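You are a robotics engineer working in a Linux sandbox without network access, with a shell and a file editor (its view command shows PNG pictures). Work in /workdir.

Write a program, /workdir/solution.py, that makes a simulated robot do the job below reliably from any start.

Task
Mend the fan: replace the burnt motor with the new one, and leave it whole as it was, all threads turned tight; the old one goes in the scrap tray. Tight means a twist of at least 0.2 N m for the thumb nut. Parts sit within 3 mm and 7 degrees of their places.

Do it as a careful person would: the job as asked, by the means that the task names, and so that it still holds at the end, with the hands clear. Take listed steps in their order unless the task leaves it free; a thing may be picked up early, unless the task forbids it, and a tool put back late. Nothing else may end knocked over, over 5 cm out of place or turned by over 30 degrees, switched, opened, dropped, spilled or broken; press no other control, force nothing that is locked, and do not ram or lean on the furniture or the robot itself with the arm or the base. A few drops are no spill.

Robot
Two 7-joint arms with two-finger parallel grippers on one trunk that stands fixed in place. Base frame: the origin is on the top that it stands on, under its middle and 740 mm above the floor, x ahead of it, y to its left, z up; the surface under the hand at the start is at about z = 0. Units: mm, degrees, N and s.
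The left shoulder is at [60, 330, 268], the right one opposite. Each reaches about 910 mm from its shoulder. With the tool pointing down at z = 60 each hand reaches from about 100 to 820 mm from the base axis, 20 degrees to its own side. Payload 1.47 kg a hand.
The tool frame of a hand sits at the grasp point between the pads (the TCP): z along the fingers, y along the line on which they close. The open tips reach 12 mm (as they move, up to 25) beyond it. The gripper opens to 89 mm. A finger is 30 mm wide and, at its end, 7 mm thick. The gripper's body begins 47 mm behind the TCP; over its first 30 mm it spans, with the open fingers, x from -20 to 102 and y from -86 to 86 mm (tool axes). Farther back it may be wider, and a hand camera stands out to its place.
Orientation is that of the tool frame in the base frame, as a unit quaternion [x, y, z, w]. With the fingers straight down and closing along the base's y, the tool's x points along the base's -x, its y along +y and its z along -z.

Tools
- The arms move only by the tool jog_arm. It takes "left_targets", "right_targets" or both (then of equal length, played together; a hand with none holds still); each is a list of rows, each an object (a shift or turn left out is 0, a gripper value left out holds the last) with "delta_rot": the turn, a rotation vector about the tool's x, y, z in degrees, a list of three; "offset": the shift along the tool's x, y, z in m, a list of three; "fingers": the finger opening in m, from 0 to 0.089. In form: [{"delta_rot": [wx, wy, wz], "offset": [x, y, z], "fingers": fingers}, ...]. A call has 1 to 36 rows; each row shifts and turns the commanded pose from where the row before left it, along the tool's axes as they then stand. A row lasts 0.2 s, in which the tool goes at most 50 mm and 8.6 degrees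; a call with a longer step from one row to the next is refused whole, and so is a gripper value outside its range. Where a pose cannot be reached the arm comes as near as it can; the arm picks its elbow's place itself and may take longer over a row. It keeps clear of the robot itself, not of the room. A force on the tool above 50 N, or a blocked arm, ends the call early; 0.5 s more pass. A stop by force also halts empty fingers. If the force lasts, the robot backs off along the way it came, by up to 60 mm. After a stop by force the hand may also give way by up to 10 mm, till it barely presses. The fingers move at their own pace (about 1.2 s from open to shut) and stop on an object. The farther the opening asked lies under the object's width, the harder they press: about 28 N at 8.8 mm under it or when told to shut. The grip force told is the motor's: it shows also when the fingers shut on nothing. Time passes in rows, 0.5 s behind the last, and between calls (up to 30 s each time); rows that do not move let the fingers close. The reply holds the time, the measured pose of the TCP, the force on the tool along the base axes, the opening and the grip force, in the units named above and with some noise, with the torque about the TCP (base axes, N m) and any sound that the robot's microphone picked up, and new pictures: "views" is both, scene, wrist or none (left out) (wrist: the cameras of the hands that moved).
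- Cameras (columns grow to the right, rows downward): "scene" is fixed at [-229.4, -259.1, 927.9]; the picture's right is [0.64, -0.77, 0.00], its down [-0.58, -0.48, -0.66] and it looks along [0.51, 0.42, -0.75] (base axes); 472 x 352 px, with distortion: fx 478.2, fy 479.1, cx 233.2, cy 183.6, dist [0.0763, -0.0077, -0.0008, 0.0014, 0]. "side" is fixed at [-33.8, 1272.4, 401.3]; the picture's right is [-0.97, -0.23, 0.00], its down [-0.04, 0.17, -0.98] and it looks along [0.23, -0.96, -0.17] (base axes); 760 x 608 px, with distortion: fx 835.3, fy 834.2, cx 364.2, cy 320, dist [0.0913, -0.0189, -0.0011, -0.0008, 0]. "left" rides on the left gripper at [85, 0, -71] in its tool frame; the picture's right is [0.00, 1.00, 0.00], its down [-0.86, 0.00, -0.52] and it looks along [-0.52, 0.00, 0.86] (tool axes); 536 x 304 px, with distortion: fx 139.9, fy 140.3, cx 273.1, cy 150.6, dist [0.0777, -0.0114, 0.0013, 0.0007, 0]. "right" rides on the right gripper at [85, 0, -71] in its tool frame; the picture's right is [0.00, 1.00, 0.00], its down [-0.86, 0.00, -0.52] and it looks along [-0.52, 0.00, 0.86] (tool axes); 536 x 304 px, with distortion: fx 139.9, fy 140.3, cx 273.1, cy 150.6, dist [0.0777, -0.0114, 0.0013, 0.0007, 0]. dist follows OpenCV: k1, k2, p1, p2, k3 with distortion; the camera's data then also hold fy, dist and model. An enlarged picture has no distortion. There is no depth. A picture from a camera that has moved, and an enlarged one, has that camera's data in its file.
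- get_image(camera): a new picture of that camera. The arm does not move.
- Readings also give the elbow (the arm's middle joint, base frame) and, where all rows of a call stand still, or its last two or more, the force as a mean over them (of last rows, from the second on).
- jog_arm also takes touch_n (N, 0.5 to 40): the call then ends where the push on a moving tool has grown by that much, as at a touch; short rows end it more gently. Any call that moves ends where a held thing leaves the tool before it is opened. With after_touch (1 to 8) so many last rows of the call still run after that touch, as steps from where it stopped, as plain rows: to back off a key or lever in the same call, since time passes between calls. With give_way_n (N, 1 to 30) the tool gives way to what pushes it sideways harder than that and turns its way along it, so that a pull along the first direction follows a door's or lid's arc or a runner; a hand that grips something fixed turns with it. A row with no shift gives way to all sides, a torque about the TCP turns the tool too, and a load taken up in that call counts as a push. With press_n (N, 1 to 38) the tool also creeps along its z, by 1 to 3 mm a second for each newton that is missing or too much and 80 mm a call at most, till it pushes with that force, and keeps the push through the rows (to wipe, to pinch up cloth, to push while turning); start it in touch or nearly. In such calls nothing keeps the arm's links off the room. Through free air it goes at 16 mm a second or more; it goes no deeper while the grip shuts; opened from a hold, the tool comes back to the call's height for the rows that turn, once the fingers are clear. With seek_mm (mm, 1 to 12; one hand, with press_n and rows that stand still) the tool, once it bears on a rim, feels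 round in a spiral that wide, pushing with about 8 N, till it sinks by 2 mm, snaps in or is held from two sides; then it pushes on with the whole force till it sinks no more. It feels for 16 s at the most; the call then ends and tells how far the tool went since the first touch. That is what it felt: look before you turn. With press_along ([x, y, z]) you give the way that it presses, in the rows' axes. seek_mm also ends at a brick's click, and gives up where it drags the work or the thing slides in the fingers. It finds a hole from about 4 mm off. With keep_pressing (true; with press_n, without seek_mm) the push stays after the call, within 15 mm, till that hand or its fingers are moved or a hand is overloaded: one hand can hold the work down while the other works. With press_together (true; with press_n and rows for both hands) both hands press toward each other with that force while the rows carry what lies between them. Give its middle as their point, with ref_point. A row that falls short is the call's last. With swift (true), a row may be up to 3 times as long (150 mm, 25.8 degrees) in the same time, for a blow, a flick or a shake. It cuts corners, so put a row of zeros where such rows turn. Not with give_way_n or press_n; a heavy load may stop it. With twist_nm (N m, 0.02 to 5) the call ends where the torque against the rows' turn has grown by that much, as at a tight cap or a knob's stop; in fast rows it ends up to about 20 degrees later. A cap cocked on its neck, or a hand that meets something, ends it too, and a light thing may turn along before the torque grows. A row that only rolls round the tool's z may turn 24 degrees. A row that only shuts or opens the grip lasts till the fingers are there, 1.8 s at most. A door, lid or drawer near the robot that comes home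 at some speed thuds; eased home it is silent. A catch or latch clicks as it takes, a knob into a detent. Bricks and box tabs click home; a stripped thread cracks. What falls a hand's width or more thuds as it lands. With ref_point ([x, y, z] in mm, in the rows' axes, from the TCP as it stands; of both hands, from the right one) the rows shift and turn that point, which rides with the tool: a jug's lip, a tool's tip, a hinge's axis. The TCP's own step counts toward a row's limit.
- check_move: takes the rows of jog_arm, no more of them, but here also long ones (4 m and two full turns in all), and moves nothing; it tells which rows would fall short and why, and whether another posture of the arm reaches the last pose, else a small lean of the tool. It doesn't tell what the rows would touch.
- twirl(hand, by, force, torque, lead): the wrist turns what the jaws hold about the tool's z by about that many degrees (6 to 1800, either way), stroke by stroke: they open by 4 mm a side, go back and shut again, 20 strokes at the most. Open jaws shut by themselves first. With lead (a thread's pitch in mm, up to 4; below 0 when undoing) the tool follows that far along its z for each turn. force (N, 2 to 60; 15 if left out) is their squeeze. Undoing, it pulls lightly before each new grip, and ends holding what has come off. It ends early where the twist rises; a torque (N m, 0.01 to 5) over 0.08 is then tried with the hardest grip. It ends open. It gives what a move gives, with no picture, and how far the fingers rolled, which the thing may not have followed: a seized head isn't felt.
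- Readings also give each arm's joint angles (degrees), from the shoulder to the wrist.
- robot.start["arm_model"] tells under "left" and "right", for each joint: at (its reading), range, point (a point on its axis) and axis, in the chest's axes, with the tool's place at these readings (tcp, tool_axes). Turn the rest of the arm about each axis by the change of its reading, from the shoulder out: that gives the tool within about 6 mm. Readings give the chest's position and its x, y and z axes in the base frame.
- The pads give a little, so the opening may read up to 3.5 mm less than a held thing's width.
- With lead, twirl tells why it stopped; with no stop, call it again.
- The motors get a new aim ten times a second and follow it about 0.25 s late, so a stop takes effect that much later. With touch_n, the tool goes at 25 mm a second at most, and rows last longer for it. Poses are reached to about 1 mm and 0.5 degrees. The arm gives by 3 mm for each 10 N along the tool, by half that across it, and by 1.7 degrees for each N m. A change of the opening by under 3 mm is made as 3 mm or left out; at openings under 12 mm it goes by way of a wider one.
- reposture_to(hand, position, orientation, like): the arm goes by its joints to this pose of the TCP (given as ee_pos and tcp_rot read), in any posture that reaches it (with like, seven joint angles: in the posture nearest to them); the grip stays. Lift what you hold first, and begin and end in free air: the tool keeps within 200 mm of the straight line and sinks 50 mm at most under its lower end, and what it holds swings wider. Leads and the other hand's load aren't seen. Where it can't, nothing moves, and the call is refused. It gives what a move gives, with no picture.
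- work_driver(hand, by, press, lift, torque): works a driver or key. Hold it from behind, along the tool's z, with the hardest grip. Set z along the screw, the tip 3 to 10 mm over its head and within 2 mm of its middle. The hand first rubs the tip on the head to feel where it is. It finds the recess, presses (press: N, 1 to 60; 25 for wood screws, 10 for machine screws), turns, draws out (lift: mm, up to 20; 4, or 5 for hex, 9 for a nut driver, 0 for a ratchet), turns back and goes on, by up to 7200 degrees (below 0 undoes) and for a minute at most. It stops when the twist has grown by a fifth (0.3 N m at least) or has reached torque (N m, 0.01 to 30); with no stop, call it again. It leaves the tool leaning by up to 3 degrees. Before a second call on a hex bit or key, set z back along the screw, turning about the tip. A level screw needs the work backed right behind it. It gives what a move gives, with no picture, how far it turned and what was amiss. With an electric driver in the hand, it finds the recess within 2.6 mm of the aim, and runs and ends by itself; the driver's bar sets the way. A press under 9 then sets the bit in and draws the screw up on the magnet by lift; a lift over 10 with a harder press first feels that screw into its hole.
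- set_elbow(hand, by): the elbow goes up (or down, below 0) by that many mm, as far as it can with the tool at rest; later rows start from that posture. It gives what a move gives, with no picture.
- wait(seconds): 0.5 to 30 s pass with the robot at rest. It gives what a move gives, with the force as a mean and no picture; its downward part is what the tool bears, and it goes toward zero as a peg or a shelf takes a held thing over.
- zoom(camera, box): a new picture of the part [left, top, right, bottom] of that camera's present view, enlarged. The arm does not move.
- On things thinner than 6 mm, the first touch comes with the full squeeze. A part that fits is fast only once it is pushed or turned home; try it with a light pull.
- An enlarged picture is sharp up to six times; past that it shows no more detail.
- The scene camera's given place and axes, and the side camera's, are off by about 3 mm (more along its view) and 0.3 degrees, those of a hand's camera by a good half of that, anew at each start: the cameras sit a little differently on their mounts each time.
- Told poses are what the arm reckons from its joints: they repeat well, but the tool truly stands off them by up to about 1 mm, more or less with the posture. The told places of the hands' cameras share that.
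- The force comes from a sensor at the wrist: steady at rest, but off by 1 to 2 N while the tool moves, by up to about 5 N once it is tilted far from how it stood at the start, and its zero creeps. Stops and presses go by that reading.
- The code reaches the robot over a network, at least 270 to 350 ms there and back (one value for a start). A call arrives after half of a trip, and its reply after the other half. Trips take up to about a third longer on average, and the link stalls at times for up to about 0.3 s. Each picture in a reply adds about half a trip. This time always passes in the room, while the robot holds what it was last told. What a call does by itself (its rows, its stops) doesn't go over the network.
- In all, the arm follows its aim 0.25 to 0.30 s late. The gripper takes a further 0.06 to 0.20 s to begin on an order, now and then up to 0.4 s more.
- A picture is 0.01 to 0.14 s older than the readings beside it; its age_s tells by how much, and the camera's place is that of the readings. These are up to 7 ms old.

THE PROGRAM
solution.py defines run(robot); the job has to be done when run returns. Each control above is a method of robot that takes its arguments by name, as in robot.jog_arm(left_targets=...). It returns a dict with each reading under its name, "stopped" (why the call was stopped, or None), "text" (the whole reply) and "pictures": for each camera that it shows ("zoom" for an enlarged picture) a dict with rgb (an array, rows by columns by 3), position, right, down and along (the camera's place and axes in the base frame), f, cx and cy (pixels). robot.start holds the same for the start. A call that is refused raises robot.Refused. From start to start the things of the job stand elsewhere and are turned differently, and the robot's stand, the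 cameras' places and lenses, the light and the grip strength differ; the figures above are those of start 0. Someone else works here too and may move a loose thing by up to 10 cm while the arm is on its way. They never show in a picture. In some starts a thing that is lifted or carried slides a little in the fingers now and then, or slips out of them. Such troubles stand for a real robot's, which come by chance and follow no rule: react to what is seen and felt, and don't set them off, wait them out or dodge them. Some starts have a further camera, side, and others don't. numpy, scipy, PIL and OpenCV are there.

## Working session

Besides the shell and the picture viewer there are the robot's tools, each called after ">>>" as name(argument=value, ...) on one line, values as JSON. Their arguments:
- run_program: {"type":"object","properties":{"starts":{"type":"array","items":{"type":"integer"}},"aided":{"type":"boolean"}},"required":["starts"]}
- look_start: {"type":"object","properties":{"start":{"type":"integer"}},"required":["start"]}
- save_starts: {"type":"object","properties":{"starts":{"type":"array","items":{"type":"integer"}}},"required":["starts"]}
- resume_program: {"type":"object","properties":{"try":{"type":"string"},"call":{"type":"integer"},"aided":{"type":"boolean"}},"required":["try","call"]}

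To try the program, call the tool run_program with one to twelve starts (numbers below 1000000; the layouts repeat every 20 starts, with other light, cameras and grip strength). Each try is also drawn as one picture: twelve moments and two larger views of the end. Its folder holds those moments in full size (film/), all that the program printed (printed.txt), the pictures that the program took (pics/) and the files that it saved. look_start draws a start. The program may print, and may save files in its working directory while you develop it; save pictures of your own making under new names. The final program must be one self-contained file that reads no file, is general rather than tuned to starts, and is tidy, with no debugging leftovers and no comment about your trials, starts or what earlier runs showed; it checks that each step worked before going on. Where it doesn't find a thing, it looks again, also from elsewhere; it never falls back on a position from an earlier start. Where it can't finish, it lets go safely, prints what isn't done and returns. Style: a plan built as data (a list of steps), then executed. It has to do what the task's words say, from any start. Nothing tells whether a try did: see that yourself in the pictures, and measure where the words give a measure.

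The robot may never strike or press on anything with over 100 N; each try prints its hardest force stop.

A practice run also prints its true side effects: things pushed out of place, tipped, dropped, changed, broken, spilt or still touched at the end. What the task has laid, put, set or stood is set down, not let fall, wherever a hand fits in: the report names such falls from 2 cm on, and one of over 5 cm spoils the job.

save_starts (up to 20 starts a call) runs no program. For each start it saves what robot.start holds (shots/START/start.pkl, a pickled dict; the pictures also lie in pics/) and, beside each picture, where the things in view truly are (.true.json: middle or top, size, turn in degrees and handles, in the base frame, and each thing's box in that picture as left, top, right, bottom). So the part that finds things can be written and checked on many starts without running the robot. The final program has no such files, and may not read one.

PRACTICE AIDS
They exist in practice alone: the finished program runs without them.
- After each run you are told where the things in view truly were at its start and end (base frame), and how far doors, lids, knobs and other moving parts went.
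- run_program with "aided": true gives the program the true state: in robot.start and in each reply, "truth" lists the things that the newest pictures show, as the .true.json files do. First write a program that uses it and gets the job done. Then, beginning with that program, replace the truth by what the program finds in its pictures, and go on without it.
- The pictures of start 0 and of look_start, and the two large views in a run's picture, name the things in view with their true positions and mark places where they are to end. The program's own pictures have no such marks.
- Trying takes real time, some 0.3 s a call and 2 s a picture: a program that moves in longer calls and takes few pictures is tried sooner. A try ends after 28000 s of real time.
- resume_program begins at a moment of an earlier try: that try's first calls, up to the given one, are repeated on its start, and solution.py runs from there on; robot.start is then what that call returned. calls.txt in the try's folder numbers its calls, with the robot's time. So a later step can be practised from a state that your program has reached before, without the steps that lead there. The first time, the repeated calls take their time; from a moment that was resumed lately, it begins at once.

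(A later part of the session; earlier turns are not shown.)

```bash
cd /workdir; wc -l src/*.py; cat src/a_geometry.py src/b_shapes.py
```

```text
   199 src/a_geometry.py
   199 src/b_shapes.py
   329 src/c_vision.py
   260 src/d_arm.py
   240 src/e_room.py
   783 src/f_job.py
  2010 total
"""Mend the fan: take it apart, swap the burnt motor for the new one and build it up again.

Everything is found with the hand cameras, by matching simple solid models of the parts to the
pictures.  Lengths are in mm, angles in degrees and forces in N; poses are in the base frame
unless said otherwise.  The job itself is the list PLAN at the end of this file.
"""
from contextlib import suppress
from dataclasses import dataclass, replace
from functools import lru_cache
from itertools import chain, islice, product
from operator import itemgetter

import cv2
import numpy as np
from scipy.ndimage import distance_transform_edt, maximum_filter1d
from scipy.spatial.transform import Rotation


# ------------------------------------------------------------------------------------ geometry

def wrap(angle, period=360.0):
    return (angle + period / 2) % period - period / 2


def unit(vectors):
    return vectors / np.maximum(np.linalg.norm(vectors, axis=-1, keepdims=True), 1e-9)


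def ramp(value, low, high):
    return np.clip((value - low) / (high - low), 0, 1)


def spin(*rotation_vector):
    return Rotation.from_rotvec(rotation_vector, degrees=True).as_matrix()


class Pose:
    """A place t and a turn R.  Multiplying chains two poses; calling one moves points."""

    def __init__(self, t=(0, 0, 0), R=np.eye(3)):
        self.t, self.R = np.array(t, float), R

    def __mul__(self, other):
        return Pose(self(other.t), self.R @ other.R)

    def __call__(self, points):
        return np.asarray(points, float) @ self.R.T + self.t

    @property
    def inverse(self):
        return Pose(-self.t @ self.R, self.R.T)

    @property
    def yaw(self):
        return np.degrees(np.arctan2(self.R[1, 0] - self.R[0, 1], self.R[0, 0] + self.R[1, 1]))

    @property
    def lean(self):
        return np.degrees(np.arccos(np.clip(self.R[2, 2], -1, 1)))

    @property
    def heading(self):
        """The way that the z axis leans to."""
        return np.degrees(np.arctan2(self.R[1, 2], self.R[0, 2]))

    def shifted(self, shift):
        return Pose(self.t + shift, self.R)

    def raised(self, height):
        return self.shifted([0, 0, height])

    def at_height(self, z):
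        return self.raised(z - self.t[2])

    def turn_to(self, other):
        """The rotation vector, in this pose's own axes, that turns it like the other."""
        return Rotation.from_matrix(self.R.T @ other.R).as_rotvec(degrees=True)

    def towards(self, other, share):
        return Pose(self.t + share * (other.t - self.t), self.R @ spin(*share * self.turn_to(other)))


def upright(x=0.0, y=0.0, z=0.0, yaw=0.0):
    return Pose([x, y, z], spin(0, 0, yaw))


def leaning(point, heading, lean):
    return Pose(point, spin(0, 0, heading) @ spin(0, lean, 0))


def hand_down(point, yaw, tilt=0.0):
    """A tool pose with the fingers down and the camera on the side that yaw points to.

    A positive tilt leans the hand away from the camera's side, so that the camera rises.
    """
    return Pose(point, spin(0, 0, yaw) @ np.diag([1.0, -1, -1]) @ spin(0, tilt, 0))


def circle(radius, z, x=0.0, y=0.0, count=24):
    angles = np.linspace(0, 2 * np.pi, count + 1)
    return np.stack([x + radius * np.cos(angles), y + radius * np.sin(angles), z + 0 * angles], 1)


def rectangle(x0, x1, y0, y1, z):
    return np.array([[x0, y0, z], [x1, y0, z], [x1, y1, z], [x0, y1, z], [x0, y0, z]], float)


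def along(line, spacing):
    """Evenly spread points on a line of corners, and the line's direction at each."""
    line = np.asarray(line, float)
    steps = np.diff(line, axis=0)
    run = np.r_[0, np.cumsum(np.linalg.norm(steps, axis=1))]
    count = int(run[-1] / spacing + 0.77)
    at = (np.arange(count) + 0.5) * run[-1] / max(count, 1)
    piece = np.searchsorted(run, at) - 1
    directions = unit(steps[piece])
    return line[piece] + directions * (at - run[piece])[:, None], directions


def dots(line, spacing):
    return along(line, spacing)[0]


def around(points, count):
    """The points repeated count times round the z axis."""
    return [upright(yaw=360 * k / count)(points) for k in range(count)]


class Shape:
    """A body made of upright cylinders (x, y, radius, z0, z1) and boxes (x0, x1, y0, y1, z0, z1).

    Further edges come as lines of corners, and thin rods as (line, radius).  Colours names
    points at which a picture should show a colour.  The body looks the same again after a
    turn by period about its z axis.
    """

    def __init__(self, cylinders=(), boxes=(), lines=(), rods=(), colours=None, period=360, spacing=3.0):
        self.cylinders = np.array(cylinders, float).reshape(-1, 5)
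        self.boxes = np.array(boxes, float).reshape(-1, 3, 2)
        self.colours = {name: np.vstack(points) for name, points in (colours or {}).items()}
        self.period = period
        lines, rods = list(lines), list(rods)
        for x, y, radius, z0, z1 in cylinders:
            lines += [circle(radius, z, x, y, 60) for z in (z0, z1)]
            rods.append(([[x, y, z0], [x, y, z1]], radius))
        for x0, x1, y0, y1, z0, z1 in boxes:
            lines += [rectangle(x0, x1, y0, y1, z) for z in (z0, z1)]
            lines += [[[x, y, z0], [x, y, z1]] for x in (x0, x1) for y in (y0, y1)]
        edges = [(line, 0) for line in lines] + [(line, side * radius) for line, radius in rods for side in (-1, 1)]
        samples = [(*along(line, spacing), offset) for line, offset in edges]
        self.points = np.vstack([points for points, _, _ in samples])
        self.tangents = np.vstack([tangents for _, tangents, _ in samples])
        self.offsets = np.hstack([np.full(len(points), offset) for points, _, offset in samples])
        self.low, self.high = self.points.min(0), self.points.max(0)
        self.middle = (self.low + self.high) / 2
        self.size = np.linalg.norm(self.points - self.middle, axis=1).max()
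        self.radius = np.linalg.norm(self.points[:, :2], axis=1).max()

    def lowest(self, pose):
        return pose(self.points)[:, 2].min()

    def outline(self, eye):
        """The edge points as they lie when seen from eye."""
        return self.points + self.offsets[:, None] * unit(np.cross(self.tangents, eye - self.points))

    def hides(self, points, eye, skin=0.25):
        """Which points cannot be seen from eye, because the body is in the way."""
        start, ray = points[:, None], (eye - points)[:, None] + 1e-7
        ends = (self.boxes + [skin, -skin] - start[..., None]) / ray[..., None]
        boxed = np.maximum(ends.min(-1).max(-1), 0) < np.minimum(ends.max(-1).min(-1), 1)
        ends = (self.cylinders[:, 3:] + [skin, -skin] - start[..., 2:]) / ray[..., 2:]
        off, flat = start[..., :2] - self.cylinders[:, :2], ray[..., :2]
        speed = (flat ** 2).sum(-1)
        nearest = -(off * flat).sum(-1) / speed
        half = np.sqrt(np.maximum(0, nearest ** 2 - ((off ** 2).sum(-1) - (self.cylinders[:, 2] - skin) ** 2) / speed))
        enter = np.maximum(np.maximum(nearest - half, ends.min(-1)), 0)
        leave = np.minimum(np.minimum(nearest + half, ends.max(-1)), 1)
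        return boxed.any(1) | (enter < leave).any(1)

    def distance(self, points):
        """How far each of the points is from the body."""
        at = points[..., None, :]
        outside = np.maximum(0, np.maximum(self.boxes[..., 0] - at, at - self.boxes[..., 1]))
        across = np.linalg.norm(at[..., :2] - self.cylinders[:, :2], axis=-1) - self.cylinders[:, 2]
        beyond = np.maximum(self.cylinders[:, 3] - at[..., 2], at[..., 2] - self.cylinders[:, 4])
        return np.minimum(np.linalg.norm(outside, axis=-1).min(-1, initial=np.inf),
                          np.hypot(np.maximum(across, 0), np.maximum(beyond, 0)).min(-1, initial=np.inf))


def gap(movers, obstacles, enough=25.0):
    """The least distance between two lists of (shape, pose), told only up to enough."""
    least = enough
    for pair in product(movers, obstacles):
        for (solid, place), (other, other_place) in (pair, pair[::-1]):
            if np.linalg.norm(place(solid.middle) - other_place(other.middle)) < solid.size + other.size + least:
                points = (place.inverse * other_place)(other.points)
                near = ((points > solid.low - least) & (points < solid.high + least)).all(1)
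                least = solid.distance(points[near]).min(initial=least)
    return least


# -------------------------------------------------------------------------------------- shapes
# Each shape has its origin under its axis.  The motor's coil lies towards x, in the fan too.

CORNERS = list(product((-70, 70), repeat=2))
STUDS = (-54, 54)
THREAD = 6          # mm, and as many turns, from where a nut takes to where it is tight
TIGHT = 0.2         # N m
BLADE = [(9.2, 1.8, 15.1), (24.5, 5.4, 15.1), (42.2, 12.2, 15.5), (50.9, 10.7, 15.5), (55.2, 1.5, 15.2),
         (54.4, -9.6, 8.1), (51.3, -19.5, 2.1), (44.2, -27.4, 1.4), (34.5, -27.3, 1.2), (18.8, -15.9, 1.0),
         (6.9, -6.4, 0.9)]

FRAME = Shape(
    cylinders=[(x, y, *part) for x, y in CORNERS for part in ((5.35, 6, 98), (3, 98, 105))]
    + [(0, y, *part) for y in STUDS for part in ((5.8, 6, 49), (3, 49, 65))] + [(0, 0, 13, 6, 12)],
    boxes=[(-83.8, 83.8, -83.8, 83.8, 0, 5.6)],
    colours={"solid": [dots(rectangle(-79, 79, -79, 79, 6), 20), circle(35, 6, count=6)],
             "mat": [dots(rectangle(-91, 91, -91, 91, 6), 23)]},
    period=90, spacing=4)
GUARD = Shape(
    cylinders=[(x, y, 7.35, 0, 12.1) for x, y in CORNERS] + [(0, 0, 15.9, 8.9, 24.6)],
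    rods=[(circle(radius, 10.6, count=60), 1.3) for radius in (28, 41, 54, 67)]
    + [(spoke, 2.55) for spoke in around([[12, 12, 10.6], [64, 64, 10.6]], 4)],
    colours={"solid": [circle(4, 12, x, y, 4) for x, y in CORNERS] + [circle(12, 24, count=8)],
             "mat": [circle(84, 12, count=4), circle(47, 12, count=4)] + around([[84, 56, 12], [56, 84, 12]], 4)},
    period=90, spacing=4)
WHEEL = Shape(
    cylinders=[(0, 0, 8.95, 0, 29.4)], lines=around(BLADE, 5),
    colours={"solid": around([[22, -5, 9], [40, 6, 9], [50, 0, 9], [47, -16, 9], [37, -19, 9]], 5),
             "mat": around([[42, 22, 9], [62, 0, 9], [59, -17, 9]], 5)},
    period=72, spacing=2.5)
NUT = Shape(
    cylinders=[(0, 0, 12.45, 6.4, 16.5), (0, 0, 6.5, 0, 6.4)], lines=[circle(3.3, z) for z in (0, 16.5)],
    colours={"solid": [circle(9, 16, count=10)], "mat": [circle(17, 16, count=10)]},
    period=1, spacing=1.5)
BRIDGE = Shape(
    boxes=[(-16.7, 16.7, -65.6, 65.6, 9.9, 12.5), (-16.7, -15.3, -59, 59, 0, 9.9), (15.3, 16.7, -59, 59, 0, 9.9)],
    lines=[circle(10.4, 12.5)] + [circle(3.65, 12.5, 0, y) for y in STUDS],
    colours={"solid": [dots(rectangle(-13, 13, -62, 62, 12), 13)], "mat": [dots(rectangle(-22, 22, -71, 71, 12), 15)]},
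    period=180, spacing=2.5)
GROMMET = Shape(
    cylinders=[(0, 0, 12.3, 0, 10.2), (0, 0, 9.5, 10.2, 14.8)], lines=[circle(7.5, 14.8)],
    colours={"dark": [circle(10, 10, count=10)], "mat": [circle(17, 10, count=10)]},
    period=1, spacing=1.5)
BURNT_MOTOR, NEW_MOTOR = (Shape(
    cylinders=[(0, 0, 7, 0, 8.8), (0, 0, 10.7, 24.8, 30.9), (0, 0, 7, 30.9, 38.4), (0, 0, 1.96, 38.4, 81.2)],
    boxes=[(-21.5, 42, -23, 23, 8.8, 24.8), (23.9, 48.5, -15.7, 15.7, 1, 35.1)],
    colours={coil: [dots(rectangle(27, 45, -12, 12, 34), 8)], "solid": [dots(rectangle(-17, 20, -19, 19, 24), 12)],
             "mat": [dots(rectangle(-28, 58, -30, 30, 24), 15)]},
    spacing=2.5) for coil in ("dark", "blue"))
TRAY = Shape(
    boxes=[(x - 1.1, x + 1.1, -69, 69, 0, 33) for x in (-63, 63)] + [(-62, 62, -73, 73, 0, 3.5)]
    + [(-58, 58, y - 1.1, y + 1.1, 0, 33) for y in (-73.5, 73.5)],
    colours={"red": [dots(rectangle(-58, 58, -68, 68, 33), 18)], "mat": [dots(rectangle(-72, 72, -82, 82, 33), 20)]},
    period=180, spacing=6)
LEAFLET = Shape(
    boxes=[(0.575 * z - 97, 97, -212, 212, z, z + 22) for z in range(0, 264, 22)],
    colours={"solid": [dots([[-91, -205, 10], [-91, 205, 10]], 25)]
             + [[[0.575 * z - 97, y, z] for y in (-203, 203)] for z in (10, 60, 60, 120, 120)],
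             "mat": [dots([[-105, -205, 0], [-105, 205, 0]], 25)]
             + [[[0.575 * z - 97, y, z] for y in (-222, 222)] for z in (10, 60, 60, 120, 120)]},
    period=180, spacing=25)     # it faces the robot, so only half of all turns need be tried
COLUMNS = Shape(cylinders=[(60, y, *part) for y in (-330, 330) for part in ((70, 0, 40), (80, 40, 330))], spacing=20)
MAST = Shape(
    cylinders=[(0, 0, 52, 0, 70)],
    boxes=[(-40, 75, -32, 32, 65, 115)]
    + [(-z / 4 - 20, 45 - z / 4, -25, 25, z, z + 100) for z in range(110, 800, 100)],
    spacing=20)


@lru_cache(maxsize=None)
def gripper(opening):
    """The fingers and the gripper's body, in the tool frame."""
    tip = np.interp(opening, [0, 24, 50, 70, 89], [24, 25, 22.8, 18.5, 12.2])
    finger = [(15.5, 7, tip - 8, tip), (15.5, 13, -18, tip - 8), (8, 24, -30, -12), (8, 52, -50, -28)]
    return Shape(boxes=[(-24, 37, -51, 51, -150, -47)]
                 + [(-half, half, *sorted((side * opening / 2, side * (opening / 2 + thick))), z0, z1)
                    for half, thick, z0, z1 in finger for side in (-1, 1)], spacing=8)


WRIST = Shape(cylinders=[(0, 0, 52, -300, -150)], boxes=[(76, 108, -14, 14, -98, -63), (37, 92, -10, 10, -150, -85)],
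              spacing=15)


@dataclass
class Handling:
    """A kind of grip on a part."""
    width: float                # of the part between the fingers
    point: tuple                # on the part, which the finger tips go to or pass by depth
    yaws: tuple = tuple(range(0, 360, 30))      # that the hand may have on the part
    tilts: tuple = (0,)
    depth: float = 0.0
    makeshift: bool = False     # only good for putting the part down somewhere better


@dataclass
class Grip:
    pose: Pose                  # of the part, in the tool frame
    width: float
    makeshift: bool
    short: float                # by how much the fingers stay short of their place, to keep off the ground

    @property
    def opening(self):
        return self.width + 12

    @property
    def fingers(self):
        return gripper(round(self.width))

    def tool(self, place):
        """The tool's pose when the part is at this place."""
        return place * self.pose.inverse


@dataclass
class Falling:
    """How a part may lie once it has fallen, and how it can be set right."""
    mark: tuple = (0, 0, 10)    # a point on it
    colour: str = None          # that shows there, and hardly anywhere else
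    turns: tuple = ((0, 0, 0),)     # rotation vectors that lead from standing to the ways it may lie
    leans: tuple = (0,)         # at which it may be put down, on the way to getting it upright


@dataclass(eq=False)
class Thing:
    name: str
    shape: Shape
    handlings: tuple = ()
    seat: Pose = None           # its place in the fan, in the frame's axes
    lead: float = 0.0           # how far above its seat it can first meet the fan
    falling: Falling = None
    place: str = "fan"          # or "table", "hand", "tray", "lost", or "astray" when it lies anyhow
    pose: Pose = None
    soft: bool = False          # it loses its shape in the grip
    tight: bool = False         # the fan has to be held down to get it off
    sweep: float = 0.0          # how far the hand rolls to either side, to work its thread
    turns: float = 0.0          # how far it is on its thread

    def grips(self):
        """The grips that can be had on the part as it lies now."""
        ground = max(0, self.shape.lowest(self.pose))
        for handling in self.handlings:
            fingers = gripper(round(handling.width))
            for yaw, tilt in product(handling.yaws, handling.tilts):
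                tool = self.pose * hand_down(handling.point, yaw, tilt) * Pose([0, 0, handling.depth - fingers.high[2]])
                if tool.lean > 134 and not (handling.makeshift and self.place == "fan"):
                    short = max(0, ground + 1.8 - fingers.lowest(tool))
                    tool = tool.raised(short)
                    grip = Grip(tool.inverse * self.pose, handling.width,
                                handling.makeshift or self.place == "astray", short)
                    if (short < handling.depth + 1 and is_off_ground(tool) and self.rests(grip)
                            and gap([(gripper(round(grip.opening)), tool)], [(self.shape, self.pose)], 1) > 0.5):
                        yield grip

    def rests(self, grip):
        """The poses at the origin in which a grip can set the part down, the most upright first."""
        rests = (Pose(R=spin(*lean * unit(grip.pose.R[1] * [1, 1, 0]))) for lean in self.falling.leans)
        rests = (rest.raised(max(0, -self.shape.lowest(rest), -grip.fingers.lowest(grip.tool(rest)))) for rest in rests)
        return [rest for rest in rests if is_off_ground(grip.tool(rest))]


def is_off_ground(tool):
    return tool.lean > 97 and WRIST.lowest(tool) > 13


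def list_things():
    any_way, aslant = tuple(range(-180, 180, 10)), (0, -20, 20, -35, 35)
    motor = (Handling(46, (14, 0, 15), yaws=(0, 180), tilts=(0, -20, 20)),
             Handling(71, (13.5, 0, 16), yaws=(-90, 90), tilts=(-20, 20)),
             Handling(46, (10, 0, 17), yaws=(0, 180), tilts=any_way, depth=8, makeshift=True),
             Handling(71, (13.5, 0, 17), yaws=(-90, 90), tilts=any_way, depth=8, makeshift=True),
             Handling(4, (0, 0, 57), tilts=any_way, depth=8, makeshift=True))
    grommet = (Handling(24.8, (0, 0, 2)),
               Handling(24.8, (0, 0, 5), yaws=tuple(range(0, 360, 15)), tilts=any_way, depth=8, makeshift=True))
    nut = Handling(24.8, (0, 0, 3), yaws=tuple(range(0, 360, 60))), replace(grommet[1], point=(0, 0, 11.5))
    bridge = (Handling(34, (0, 0, 5), yaws=(-90, 90)),
              *(Handling(34, (0, y, 5), yaws=(-90, 90), tilts=aslant, depth=3, makeshift=True) for y in (0, -45, 45)),
              *(Handling(34, (0, 46 * end, 0), yaws=(-90 * end * way,), tilts=(136 * way, 146 * way), depth=8,
                         makeshift=True) for end, way in product((-1, 1), repeat=2)))
    wheel, guard = ((Handling(width, (0, 0, z)), Handling(width, (0, 0, z + 4), tilts=(-20, 20), makeshift=True))
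                    for width, z in ((18, 19.5), (32, 14)))
    rolls = Falling((0, 0, 8), "brass", [(0, lean, 0) for lean in (0, 180, 90, 47, 22, 135, 160)], (0, 100, -100, 180))
    tips = Falling((36, 0, 18), "blue", [(lean, 0, 0) for lean in (0, 55, -55, 108, -108)]
                   + [(0, lean, 0) for lean in (-100, 90, 136)], (0, 100, -100))
    flips = Falling(turns=[(0, 0, 0), (0, 180, 0)], leans=(0, 55, -55, 65, -65))
    things = [
        Thing("frame", FRAME, place="table"), Thing("tray", TRAY, place="table"),
        Thing("leaflet", LEAFLET, place="table"),
        Thing("new motor", NEW_MOTOR, motor, upright(z=6), 10, tips, place="table"),
        Thing("burnt motor", BURNT_MOTOR, motor, upright(z=6), 10, replace(tips, colour="dark")),
        Thing("grommet", GROMMET, grommet, upright(z=38), 50, replace(rolls, colour="dark"), soft=True),
        Thing("bridge", BRIDGE, bridge, upright(z=40), 48, flips),
        *(Thing(name, NUT, nut, upright(0, y, 52), 14, rolls, sweep=88, turns=THREAD)
          for name, y in zip(("first nut", "second nut"), STUDS)),
        Thing("wheel", WHEEL, wheel, upright(z=70), 19, Falling()),
        Thing("guard", GUARD, guard, upright(z=98), 9, Falling(), tight=True)]
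    return {thing.name: thing for thing in things}
```

```bash
cd /workdir; cat src/c_vision.py
```

```text
# -------------------------------------------------------------------------------------- vision

class View:
    """A picture with its camera.  Mount corrects the camera's told place (mm) and turn (degrees),
    and cast is what the camera and the light add to the logarithms of red, green and blue."""

    def __init__(self, picture, mount=np.zeros(6), fingers=(), cast=0.0):
        self.told = Pose(picture["position"], np.array([picture[k] for k in ("right", "down", "along")], float).T)
        self.focal = np.array([picture["f"], picture.get("fy") or picture["f"]])
        self.centre = np.array([picture["cx"], picture["cy"]])
        self.distortion = picture.get("dist")
        self.rgb = np.asarray(picture["rgb"], np.float32)
        self.logs = np.log(cv2.GaussianBlur(self.rgb, (0, 0), 0.8) + 8) - np.float32(cast)
        self.fingers = list(fingers)
        self.remount(mount)
        smooth = cv2.GaussianBlur(np.sqrt(self.rgb + 6), (0, 0), 0.9)
        self.slopes = [cv2.Sobel(smooth, -1, 1, 0) / 8, cv2.Sobel(smooth, -1, 0, 1) / 8]
        self.grain = max(0.04, float(np.median(np.linalg.norm(self.slopes[0], axis=2))))

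    def remount(self, mount):
        self.camera = self.told * Pose(mount[:3], spin(*mount[3:]))
        self.eye = self.camera.t

    def project(self, points):
        local = self.camera.inverse(points)
        depth = np.maximum(local[..., 2], 1.0)
        x, y = local[..., 0] / depth, local[..., 1] / depth
        if self.distortion is not None:
            k1, k2, p1, p2 = self.distortion[:4]
            r2 = np.minimum(x * x + y * y, 5.0)
            gain = 1 + k1 * r2 + k2 * r2 * r2
            x, y = (x * gain + 2 * p1 * x * y + p2 * (r2 + 2 * x * x),
                    y * gain + 2 * p2 * x * y + p1 * (r2 + 2 * y * y))
        return np.stack([x, y], -1) * self.focal + self.centre

    def shows(self, pixels):
        return ((pixels > 2) & (pixels < np.array(self.rgb.shape[1::-1]) - 3)).all(-1)

    @staticmethod
    def sample(image, pixels, outside=0.0):
        return cv2.remap(image, pixels.astype(np.float32), None, cv2.INTER_LINEAR, borderValue=outside)

    def cast(self):
        """The colour cast of a view of the table, as it shows on the green mat."""
        pixels = self.project(np.mgrid[100:600:10, -500:500:10, 0:1].reshape(3, -1).T)
        logs = self.sample(self.logs, pixels[None])[0]
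        casts = logs - logs[:, 1:2] - [-0.22, 0, -0.11]
        return np.median(np.vstack([casts[np.abs(casts.sum(1)) < 0.21], np.zeros(3)]), axis=0)

    @lru_cache(maxsize=12)
    def colour(self, name):
        """How surely each pixel has the named colour, from 0 to 1; shadows hardly change it."""
        r, g, b = self.logs.transpose(2, 0, 1)
        mat = ramp(2 * g - r - b, 0.12, 0.22) * ramp(g - r, 0.0, 0.08)
        if name == "dark":
            return (1 - mat) * ramp(np.percentile(g, 70) - g, 0.5, 0.9).astype(np.float32)
        return {"mat": mat,
                "blue": ramp(b - r, 0.2, 0.45) * ramp(b - g, 0.06, 0.2),
                "red": ramp(r - g, 0.6, 1.0),
                "brass": ramp(np.minimum(r, g) - b, 0.2, 0.45) * ramp(g - r, -0.6, -0.4)}[name]

    def edges(self, shape, pose, others=()):
        """The visible edge points of a shape, their pixels, their normals in the picture, and
        by how many pixels each edge moves along its normal for a mm along each base axis."""
        points, tangents = pose(shape.outline(pose.inverse(self.eye))), shape.tangents @ pose.R.T
        pixels = self.project(points)
        seen = self.shows(pixels)
        for body, place in [(shape, pose), *others, *self.fingers]:
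            seen[seen] = ~body.hides(place.inverse(points[seen]), place.inverse(self.eye))
        points, pixels = points[seen], pixels[seen]
        normals = unit(self.project(points + 0.1 * tangents[seen]) - pixels)[:, ::-1] * [1, -1]
        gains = [((self.project(points + 0.1 * axis) - pixels) * normals).sum(1) * 10 for axis in np.eye(3)]
        return points, pixels, normals, np.stack(gains, 1)

    def profiles(self, pixels, normals, reach):
        """The strength, from 0 to 1, of edges with these normals, up to reach pixels to each side."""
        if not len(pixels):
            return np.zeros((0, 2 * reach + 1))
        track = pixels[:, None] + np.arange(-reach, reach + 1)[:, None] * normals[:, None]
        by_x, by_y = (self.sample(slope, track) for slope in self.slopes)
        nx, ny = normals[:, 0, None, None], normals[:, 1, None, None]
        strength = np.linalg.norm(by_x * nx + by_y * ny, axis=2) - 0.5 * np.linalg.norm(by_y * nx - by_x * ny, axis=2)
        strength = np.maximum(0, strength - self.grain)
        return strength / (strength + 0.25 + 2 * self.grain)

    def nearest_edges(self, pixels, normals, reach=4):
        """How far along its normal the likeliest edge lies from each pixel, and its weight."""
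        profiles = self.profiles(pixels, normals, reach + 1)
        before, here, after = profiles[:, :-2], profiles[:, 1:-1], profiles[:, 2:]
        offsets = np.arange(-reach, reach + 1) + (after - before) / np.maximum(4 * here - 2 * (before + after), 1e-6)
        weights = np.where((here > before) & (here >= after), here ** 2 / (1 + (offsets / (reach / 3)) ** 2) ** 2, 0)
        best = np.arange(len(pixels)), weights.argmax(1)
        return np.clip(offsets[best], -reach, reach), weights[best]

    def strays(self, known, blinds):
        """For each of eight directions, how many pixels it is to the nearest edge that the known
        bodies do not account for.  Edges within the outlines of the blinds do not count either."""
        least = 100 * (0.2 + 3 * self.grain)
        edges = cv2.Canny(*(np.int16(100 * slope) for slope in self.slopes), least, 1.5 * least, L2gradient=True)
        for body in known:
            for pixel in self.edges(*body, [other for other in known if other is not body])[1]:
                cv2.circle(edges, np.int32(pixel.round()).tolist(), round(self.focal[0] / 110), 0, -1)
        for shape, pose in blinds + self.fingers:
            ahead = pose(shape.points)[self.camera.inverse(pose(shape.points))[:, 2] > 20]
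            if len(ahead):
                cv2.fillConvexPoly(edges, cv2.convexHull(np.int32(self.project(ahead))), 0)
        normals = np.angle(((self.slopes[0] + 1j * self.slopes[1]) ** 2).sum(2), deg=True) / 2
        return np.float32([distance_transform_edt((edges == 0) | (np.abs(wrap(normals - angle, 180)) > 20))
                           for angle in np.arange(0, 180, 22.5)])

    def hits(self, shape, pose, others, changes):
        """For each of many small changes of a pose, the strength that the picture has at each visible edge."""
        points, pixels, normals, gains = self.edges(shape, pose, others)
        if not len(points):
            return np.zeros((len(changes), 0))
        shifts = changes @ leverage(points, gains, pose(shape.middle)).T
        reach = int(min(np.abs(shifts).max(), 90)) + 1
        profiles = maximum_filter1d(self.profiles(pixels, normals, reach), 1 + 2 * int(shifts.std() / 6), axis=1)
        return profiles[np.arange(len(points)), np.clip(np.rint(shifts).astype(int), -reach, reach) + reach]


def moved(pose, change, pivot):
    """The pose shifted by change[:3] and turned about pivot by change[3:], both in base axes."""
    turn = spin(*change[3:])
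    return Pose(pivot + change[:3] + turn @ (pose.t - pivot), turn @ pose.R)


def leverage(points, gains, pivot):
    """Pixels of edge movement for each mm of shift and each degree of turn about pivot."""
    return np.hstack([gains, np.radians(np.cross(points - pivot, gains))])


def matches(views, shape, pose, others, reach=4):
    """For each visible edge point in the views: its leverage, and the offset and weight of the picture's edge."""
    found = []
    for view in views:
        points, pixels, normals, gains = view.edges(shape, pose, others)
        found.append((leverage(points, gains, pose(shape.middle)), *view.nearest_edges(pixels, normals, reach)))
    return [np.concatenate(column) for column in zip(*found)]


def fit(views, shape, guess, play, others=(), axes=np.eye(3)):
    """Lay a shape on the edges in some views.  Play is how far it may shift along and turn about the
    given axes from the guess.  Returns its pose and the share of its visible edges that agree."""
    pose, pivot = guess, guess(shape.middle)
    scale = np.kron(np.eye(2), axes) * play
    trials = np.random.default_rng(0).uniform(-1, 1, (2500, 6))
    trials[0] = state = np.zeros(6)
    for spread in (1, 0.5, 0.2):
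        hits = np.hstack([view.hits(shape, pose, others, spread * trials @ scale.T) for view in views])
        if hits.shape[1] < 12:
            return guess, 0.0
        scores = hits.mean(1) * (1 - 0.04 * ((state + spread * trials) ** 2)[:, np.nonzero(play)[0]].mean(1))
        state = state + spread * trials[scores.argmax()]
        pose = moved(guess, scale @ state, pivot)
    for reach in (6, 5, 4, 4, 3, 3):
        rows, offsets, weights = matches(views, shape, pose, others, reach)
        rows = rows @ scale
        weighted = rows.T * weights * 60 / max(len(rows), 60)
        state = state + np.linalg.solve(weighted @ rows + np.eye(6), weighted @ offsets - state)
        pose = moved(guess, scale @ state, pivot)
    agreed = agreement(views, shape, pose, others)
    return pose, agreed.sum() / max(len(agreed), 20)


def agreement(views, shape, pose, others):
    """For each visible edge point of a shape, how surely the picture has an edge there, from 0 to 1."""
    return ramp(matches(views, shape, pose, others)[2], 0.02, 0.1)


@lru_cache(maxsize=None)
def sights(shape):
    """Many sides from which a shape can be seen, and for each, 64 visible edge points and their tangents."""
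    sides, found = unit(np.random.default_rng(0).normal(size=(200, 3))), []
    for eye in shape.middle + 250 * sides:
        points = shape.outline(eye)
        seen = np.flatnonzero(~shape.hides(points, eye))
        seen = seen[np.linspace(0, len(seen) - 1, 64).astype(int)]
        found.append(np.vstack([points[seen] - shape.middle, shape.tangents[seen]]).T)
    return sides, np.float32(found)


def misfits(view, strays, shape, middles, turns, enough):
    """For many poses of a shape, how far its edges lie from a view's stray edges, from 0 to 1 at enough mm."""
    sides, edges = sights(shape)
    t, R = np.float32(view.camera.inverse(middles)), np.float32(view.camera.R.T @ turns)
    edges = (R @ edges[(np.einsum("nij,ni->nj", R, t) @ sides.T).argmin(1)]).transpose(1, 0, 2)
    (x, y, z), (dx, dy, dz) = edges[..., :64] + t.T[..., None], edges[..., 64:]
    direction = np.rint(np.arctan2(z * dx - x * dz, y * dz - z * dy) * 8 / np.pi).astype(int) % 8
    z = np.maximum(z, 1)
    column, row = (np.clip(side / z * focal + centre + 0.5, 0, size - 1).astype(int)
                   for side, focal, centre, size in zip((x, y), view.focal, view.centre, strays.shape[:0:-1]))
    return np.minimum(strays[direction, row, column] * np.maximum(z, 100) / view.focal[0] / enough, 1).mean(1)


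def sweep(views, strays, shape, point, reach):
    """Poses, turned any way and within reach of a point, that lay a shape on the stray edges of some views;
    the likeliest first.  Many are drawn by lot, and the best of them are improved by ever smaller changes."""
    rng = np.random.default_rng(0)
    hull = rng.choice(shape.points, 60) - shape.middle

    def rate(middles, turns, step):
        sunk = np.maximum(0, -(turns[:, 2] @ hull.T).min(1) - middles[:, 2] - 2)
        far = np.maximum(0, np.abs(middles - point)[:, :2].max(1) - reach)
        return (sunk + far) / 20 + sum(misfits(*seen, shape, middles, turns, 3 + 1.3 * step)
                                       for seen in zip(views, strays))

    steps = np.geomspace(3 + shape.size / 10, 1, 24)
    turns = Rotation.from_quat(rng.normal(size=(400000, 4))).as_matrix()
    middles = point + rng.uniform(-reach, reach, (len(turns), 3))
    middles[:, 2] = np.maximum(0, rng.uniform(-150, 100, len(turns))) - (turns[:, 2] @ hull.T).min(1)
    costs = np.hstack([rate(*some, steps[0]) for some in zip(np.split(middles, 200), np.split(turns, 200))])
    for count, step in zip(np.geomspace(6000, 100, 24).astype(int), steps):
        order = np.argsort(costs)
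        cells = np.hstack([middles / 8, 4 * turns[:, :, 2]])[order].round()
        best = order[np.sort(np.unique(cells, axis=0, return_index=True)[1])[:count]]      # one of each kind
        changes = rng.normal(size=(12, len(best), 6)) * step * np.linspace(0, 1, 12)[:, None, None] ** 0.5
        middles = middles[best] + changes[..., :3]
        turns = [Rotation.from_rotvec(some[:, 3:] * 1.5 / shape.size).as_matrix() for some in changes] @ turns[best]
        costs = np.array([rate(*some, step) for some in zip(middles, turns)])
        best = costs.argmin(0), np.arange(len(best))
        middles, turns, costs = middles[best], turns[best], costs[best]
    return [Pose(middles[k], turns[k]) * Pose(-shape.middle) for k in np.argsort(costs)]


def distinct(items, key, apart):
    """Those items whose key is not near that of an earlier one."""
    seen = []
    for item in items:
        if all(np.linalg.norm(key(item) - other) > apart for other in seen):
            seen.append(key(item))
            yield item


def likeness(view, shape, pose):
    """How well a picture has the colours of a shape that stands on the bare mat, from 0 to 1."""
    score = 1.0
    for name, points in shape.colours.items():
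        found = view.sample(view.colour("mat" if name == "solid" else name), view.project(pose(points))[None]).mean()
        score *= 1 - found if name == "solid" else found
    return float(score)


def calibrate(views, shape, pose):
    """Work out a hand camera's mount from views of one thing that stands on the table.
    Returns the mount and the thing's pose."""
    doubt = np.array([2, 2, 2, 0.2, 0.2, 0.2, 50, 50, 0.3, 0.05, 0.05, 20])
    starts = [fit([view], shape, pose, [5, 5, 0, 0, 0, 2])[0] for view in views]
    state = np.zeros(12)
    for round_ in range(10):
        normal, pull = np.eye(12), -state
        place = moved(pose, (doubt * state)[6:], pose.t)
        for view, start in zip(views, starts):
            matched = start if round_ == 0 else place
            points, pixels, normals, gains = view.edges(shape, matched)
            offsets, weights = view.nearest_edges(pixels, normals)
            offsets = offsets + ((points - place(matched.inverse(points))) * gains).sum(1)
            by_camera = -leverage(points, gains, view.eye) @ np.kron(np.eye(2), view.camera.R)
            rows = np.hstack([by_camera, leverage(points, gains, pose.t)]) * doubt
            weighted = rows.T * weights * 100 / max(len(points), 100)
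            normal, pull = normal + weighted @ rows, pull + weighted @ offsets
        state = state + np.linalg.solve(normal, pull)
        for view in views:
            view.remount((doubt * state)[:6])
    return (doubt * state)[:6], moved(pose, (doubt * state)[6:], pose.t)


class Chart:
    """The colours that some views show, laid out on a grid over the table at any height."""

    def __init__(self, views, low, high, cell):
        self.views, self.low, self.cell, self.layers = views, np.array(low, float), cell, {}
        axes = [np.arange(a, b, cell) for a, b in zip(low, high)]
        self.grid = np.stack(np.meshgrid(*axes, indexing="ij"), -1)

    def layer(self, name, z):
        """Bare mat counts where any view shows it, behind or under a cell; 'solid' is where
        none shows it behind.  Unseen cells are 0."""
        if (name, z) not in self.layers:
            points = np.dstack([self.grid, np.full(self.grid.shape[:2], z)])
            colour = "mat" if name == "solid" else name
            found = np.max([v.sample(v.colour(colour), v.project(points), -1.0) for v in self.views], 0)
            found = np.where(found < 0, 0, 1 - found if name == "solid" else found)
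            self.layers[name, z] = np.maximum(found, self.layer(name, 0)) if name == "mat" and z else found
        return self.layers[name, z]

    def lookup(self, layer, points):
        cells = np.clip(np.rint((points[:, :2] - self.low) / self.cell).astype(int), 0, np.array(layer.shape) - 1)
        return layer[tuple(cells.T)]

    def search(self, shape, z=0.0, count=3):
        """The likeliest poses of a shape that stands upright at height z, as (score, pose)."""
        margin = int(max(np.abs(p[:, :2]).max() for p in shape.colours.values()) * 1.5 / self.cell) + 1
        rows, columns = self.grid.shape[:2]
        padded = {(name, h): np.pad(self.layer(name, z + h), margin)
                  for name, points in shape.colours.items() for h in set(points[:, 2])}
        best, best_yaw = np.zeros((2, rows, columns))
        for yaw in np.arange(-shape.period / 2, shape.period / 2, max(3.0, np.degrees(1.5 * self.cell / shape.radius))):
            score = 1.0
            for name, points in shape.colours.items():
                cells = margin + np.rint(upright(yaw=yaw)(points)[:, :2] / self.cell).astype(int)
                score = score * sum(padded[name, h][i:i + rows, j:j + columns]
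                                    for (i, j), h in zip(cells, points[:, 2])) / len(points)
            best_yaw[score > best] = yaw
            best = np.maximum(best, score)
        best, found = cv2.GaussianBlur(best, (0, 0), 1.0), []
        for _ in range(count):
            cell = np.unravel_index(best.argmax(), best.shape)
            found.append((float(best[cell]), upright(*self.grid[cell], z, best_yaw[cell])))
            best[np.linalg.norm(self.grid - self.grid[cell], axis=2) < shape.radius] = 0
        return found

    def patches(self, name, count=12):
        """The likeliest middles of small things of some colour, at any height, as (score, point)."""
        heights, scores, found = np.arange(6, 110, 6), [], []
        for z in heights:
            points = np.dstack([self.grid, np.full(self.grid.shape[:2], z)])
            layers = [view.sample(view.colour(name), view.project(points)) for view in self.views]
            layers = [np.subtract(*(cv2.GaussianBlur(layer, (0, 0), blur / self.cell) for blur in (5, 16)))
                      for layer in layers]
            scores.append(np.sort(layers, 0)[-2:].mean(0) - z / 2000)
        best, best_height = np.max(scores, 0), heights[np.argmax(scores, 0)]
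        for _ in range(count):
            cell = np.unravel_index(best.argmax(), best.shape)
            found.append((float(best[cell]), np.r_[self.grid[cell], best_height[cell]]))
            best[np.linalg.norm(self.grid - self.grid[cell], axis=2) < 18] = 0
        return found
```

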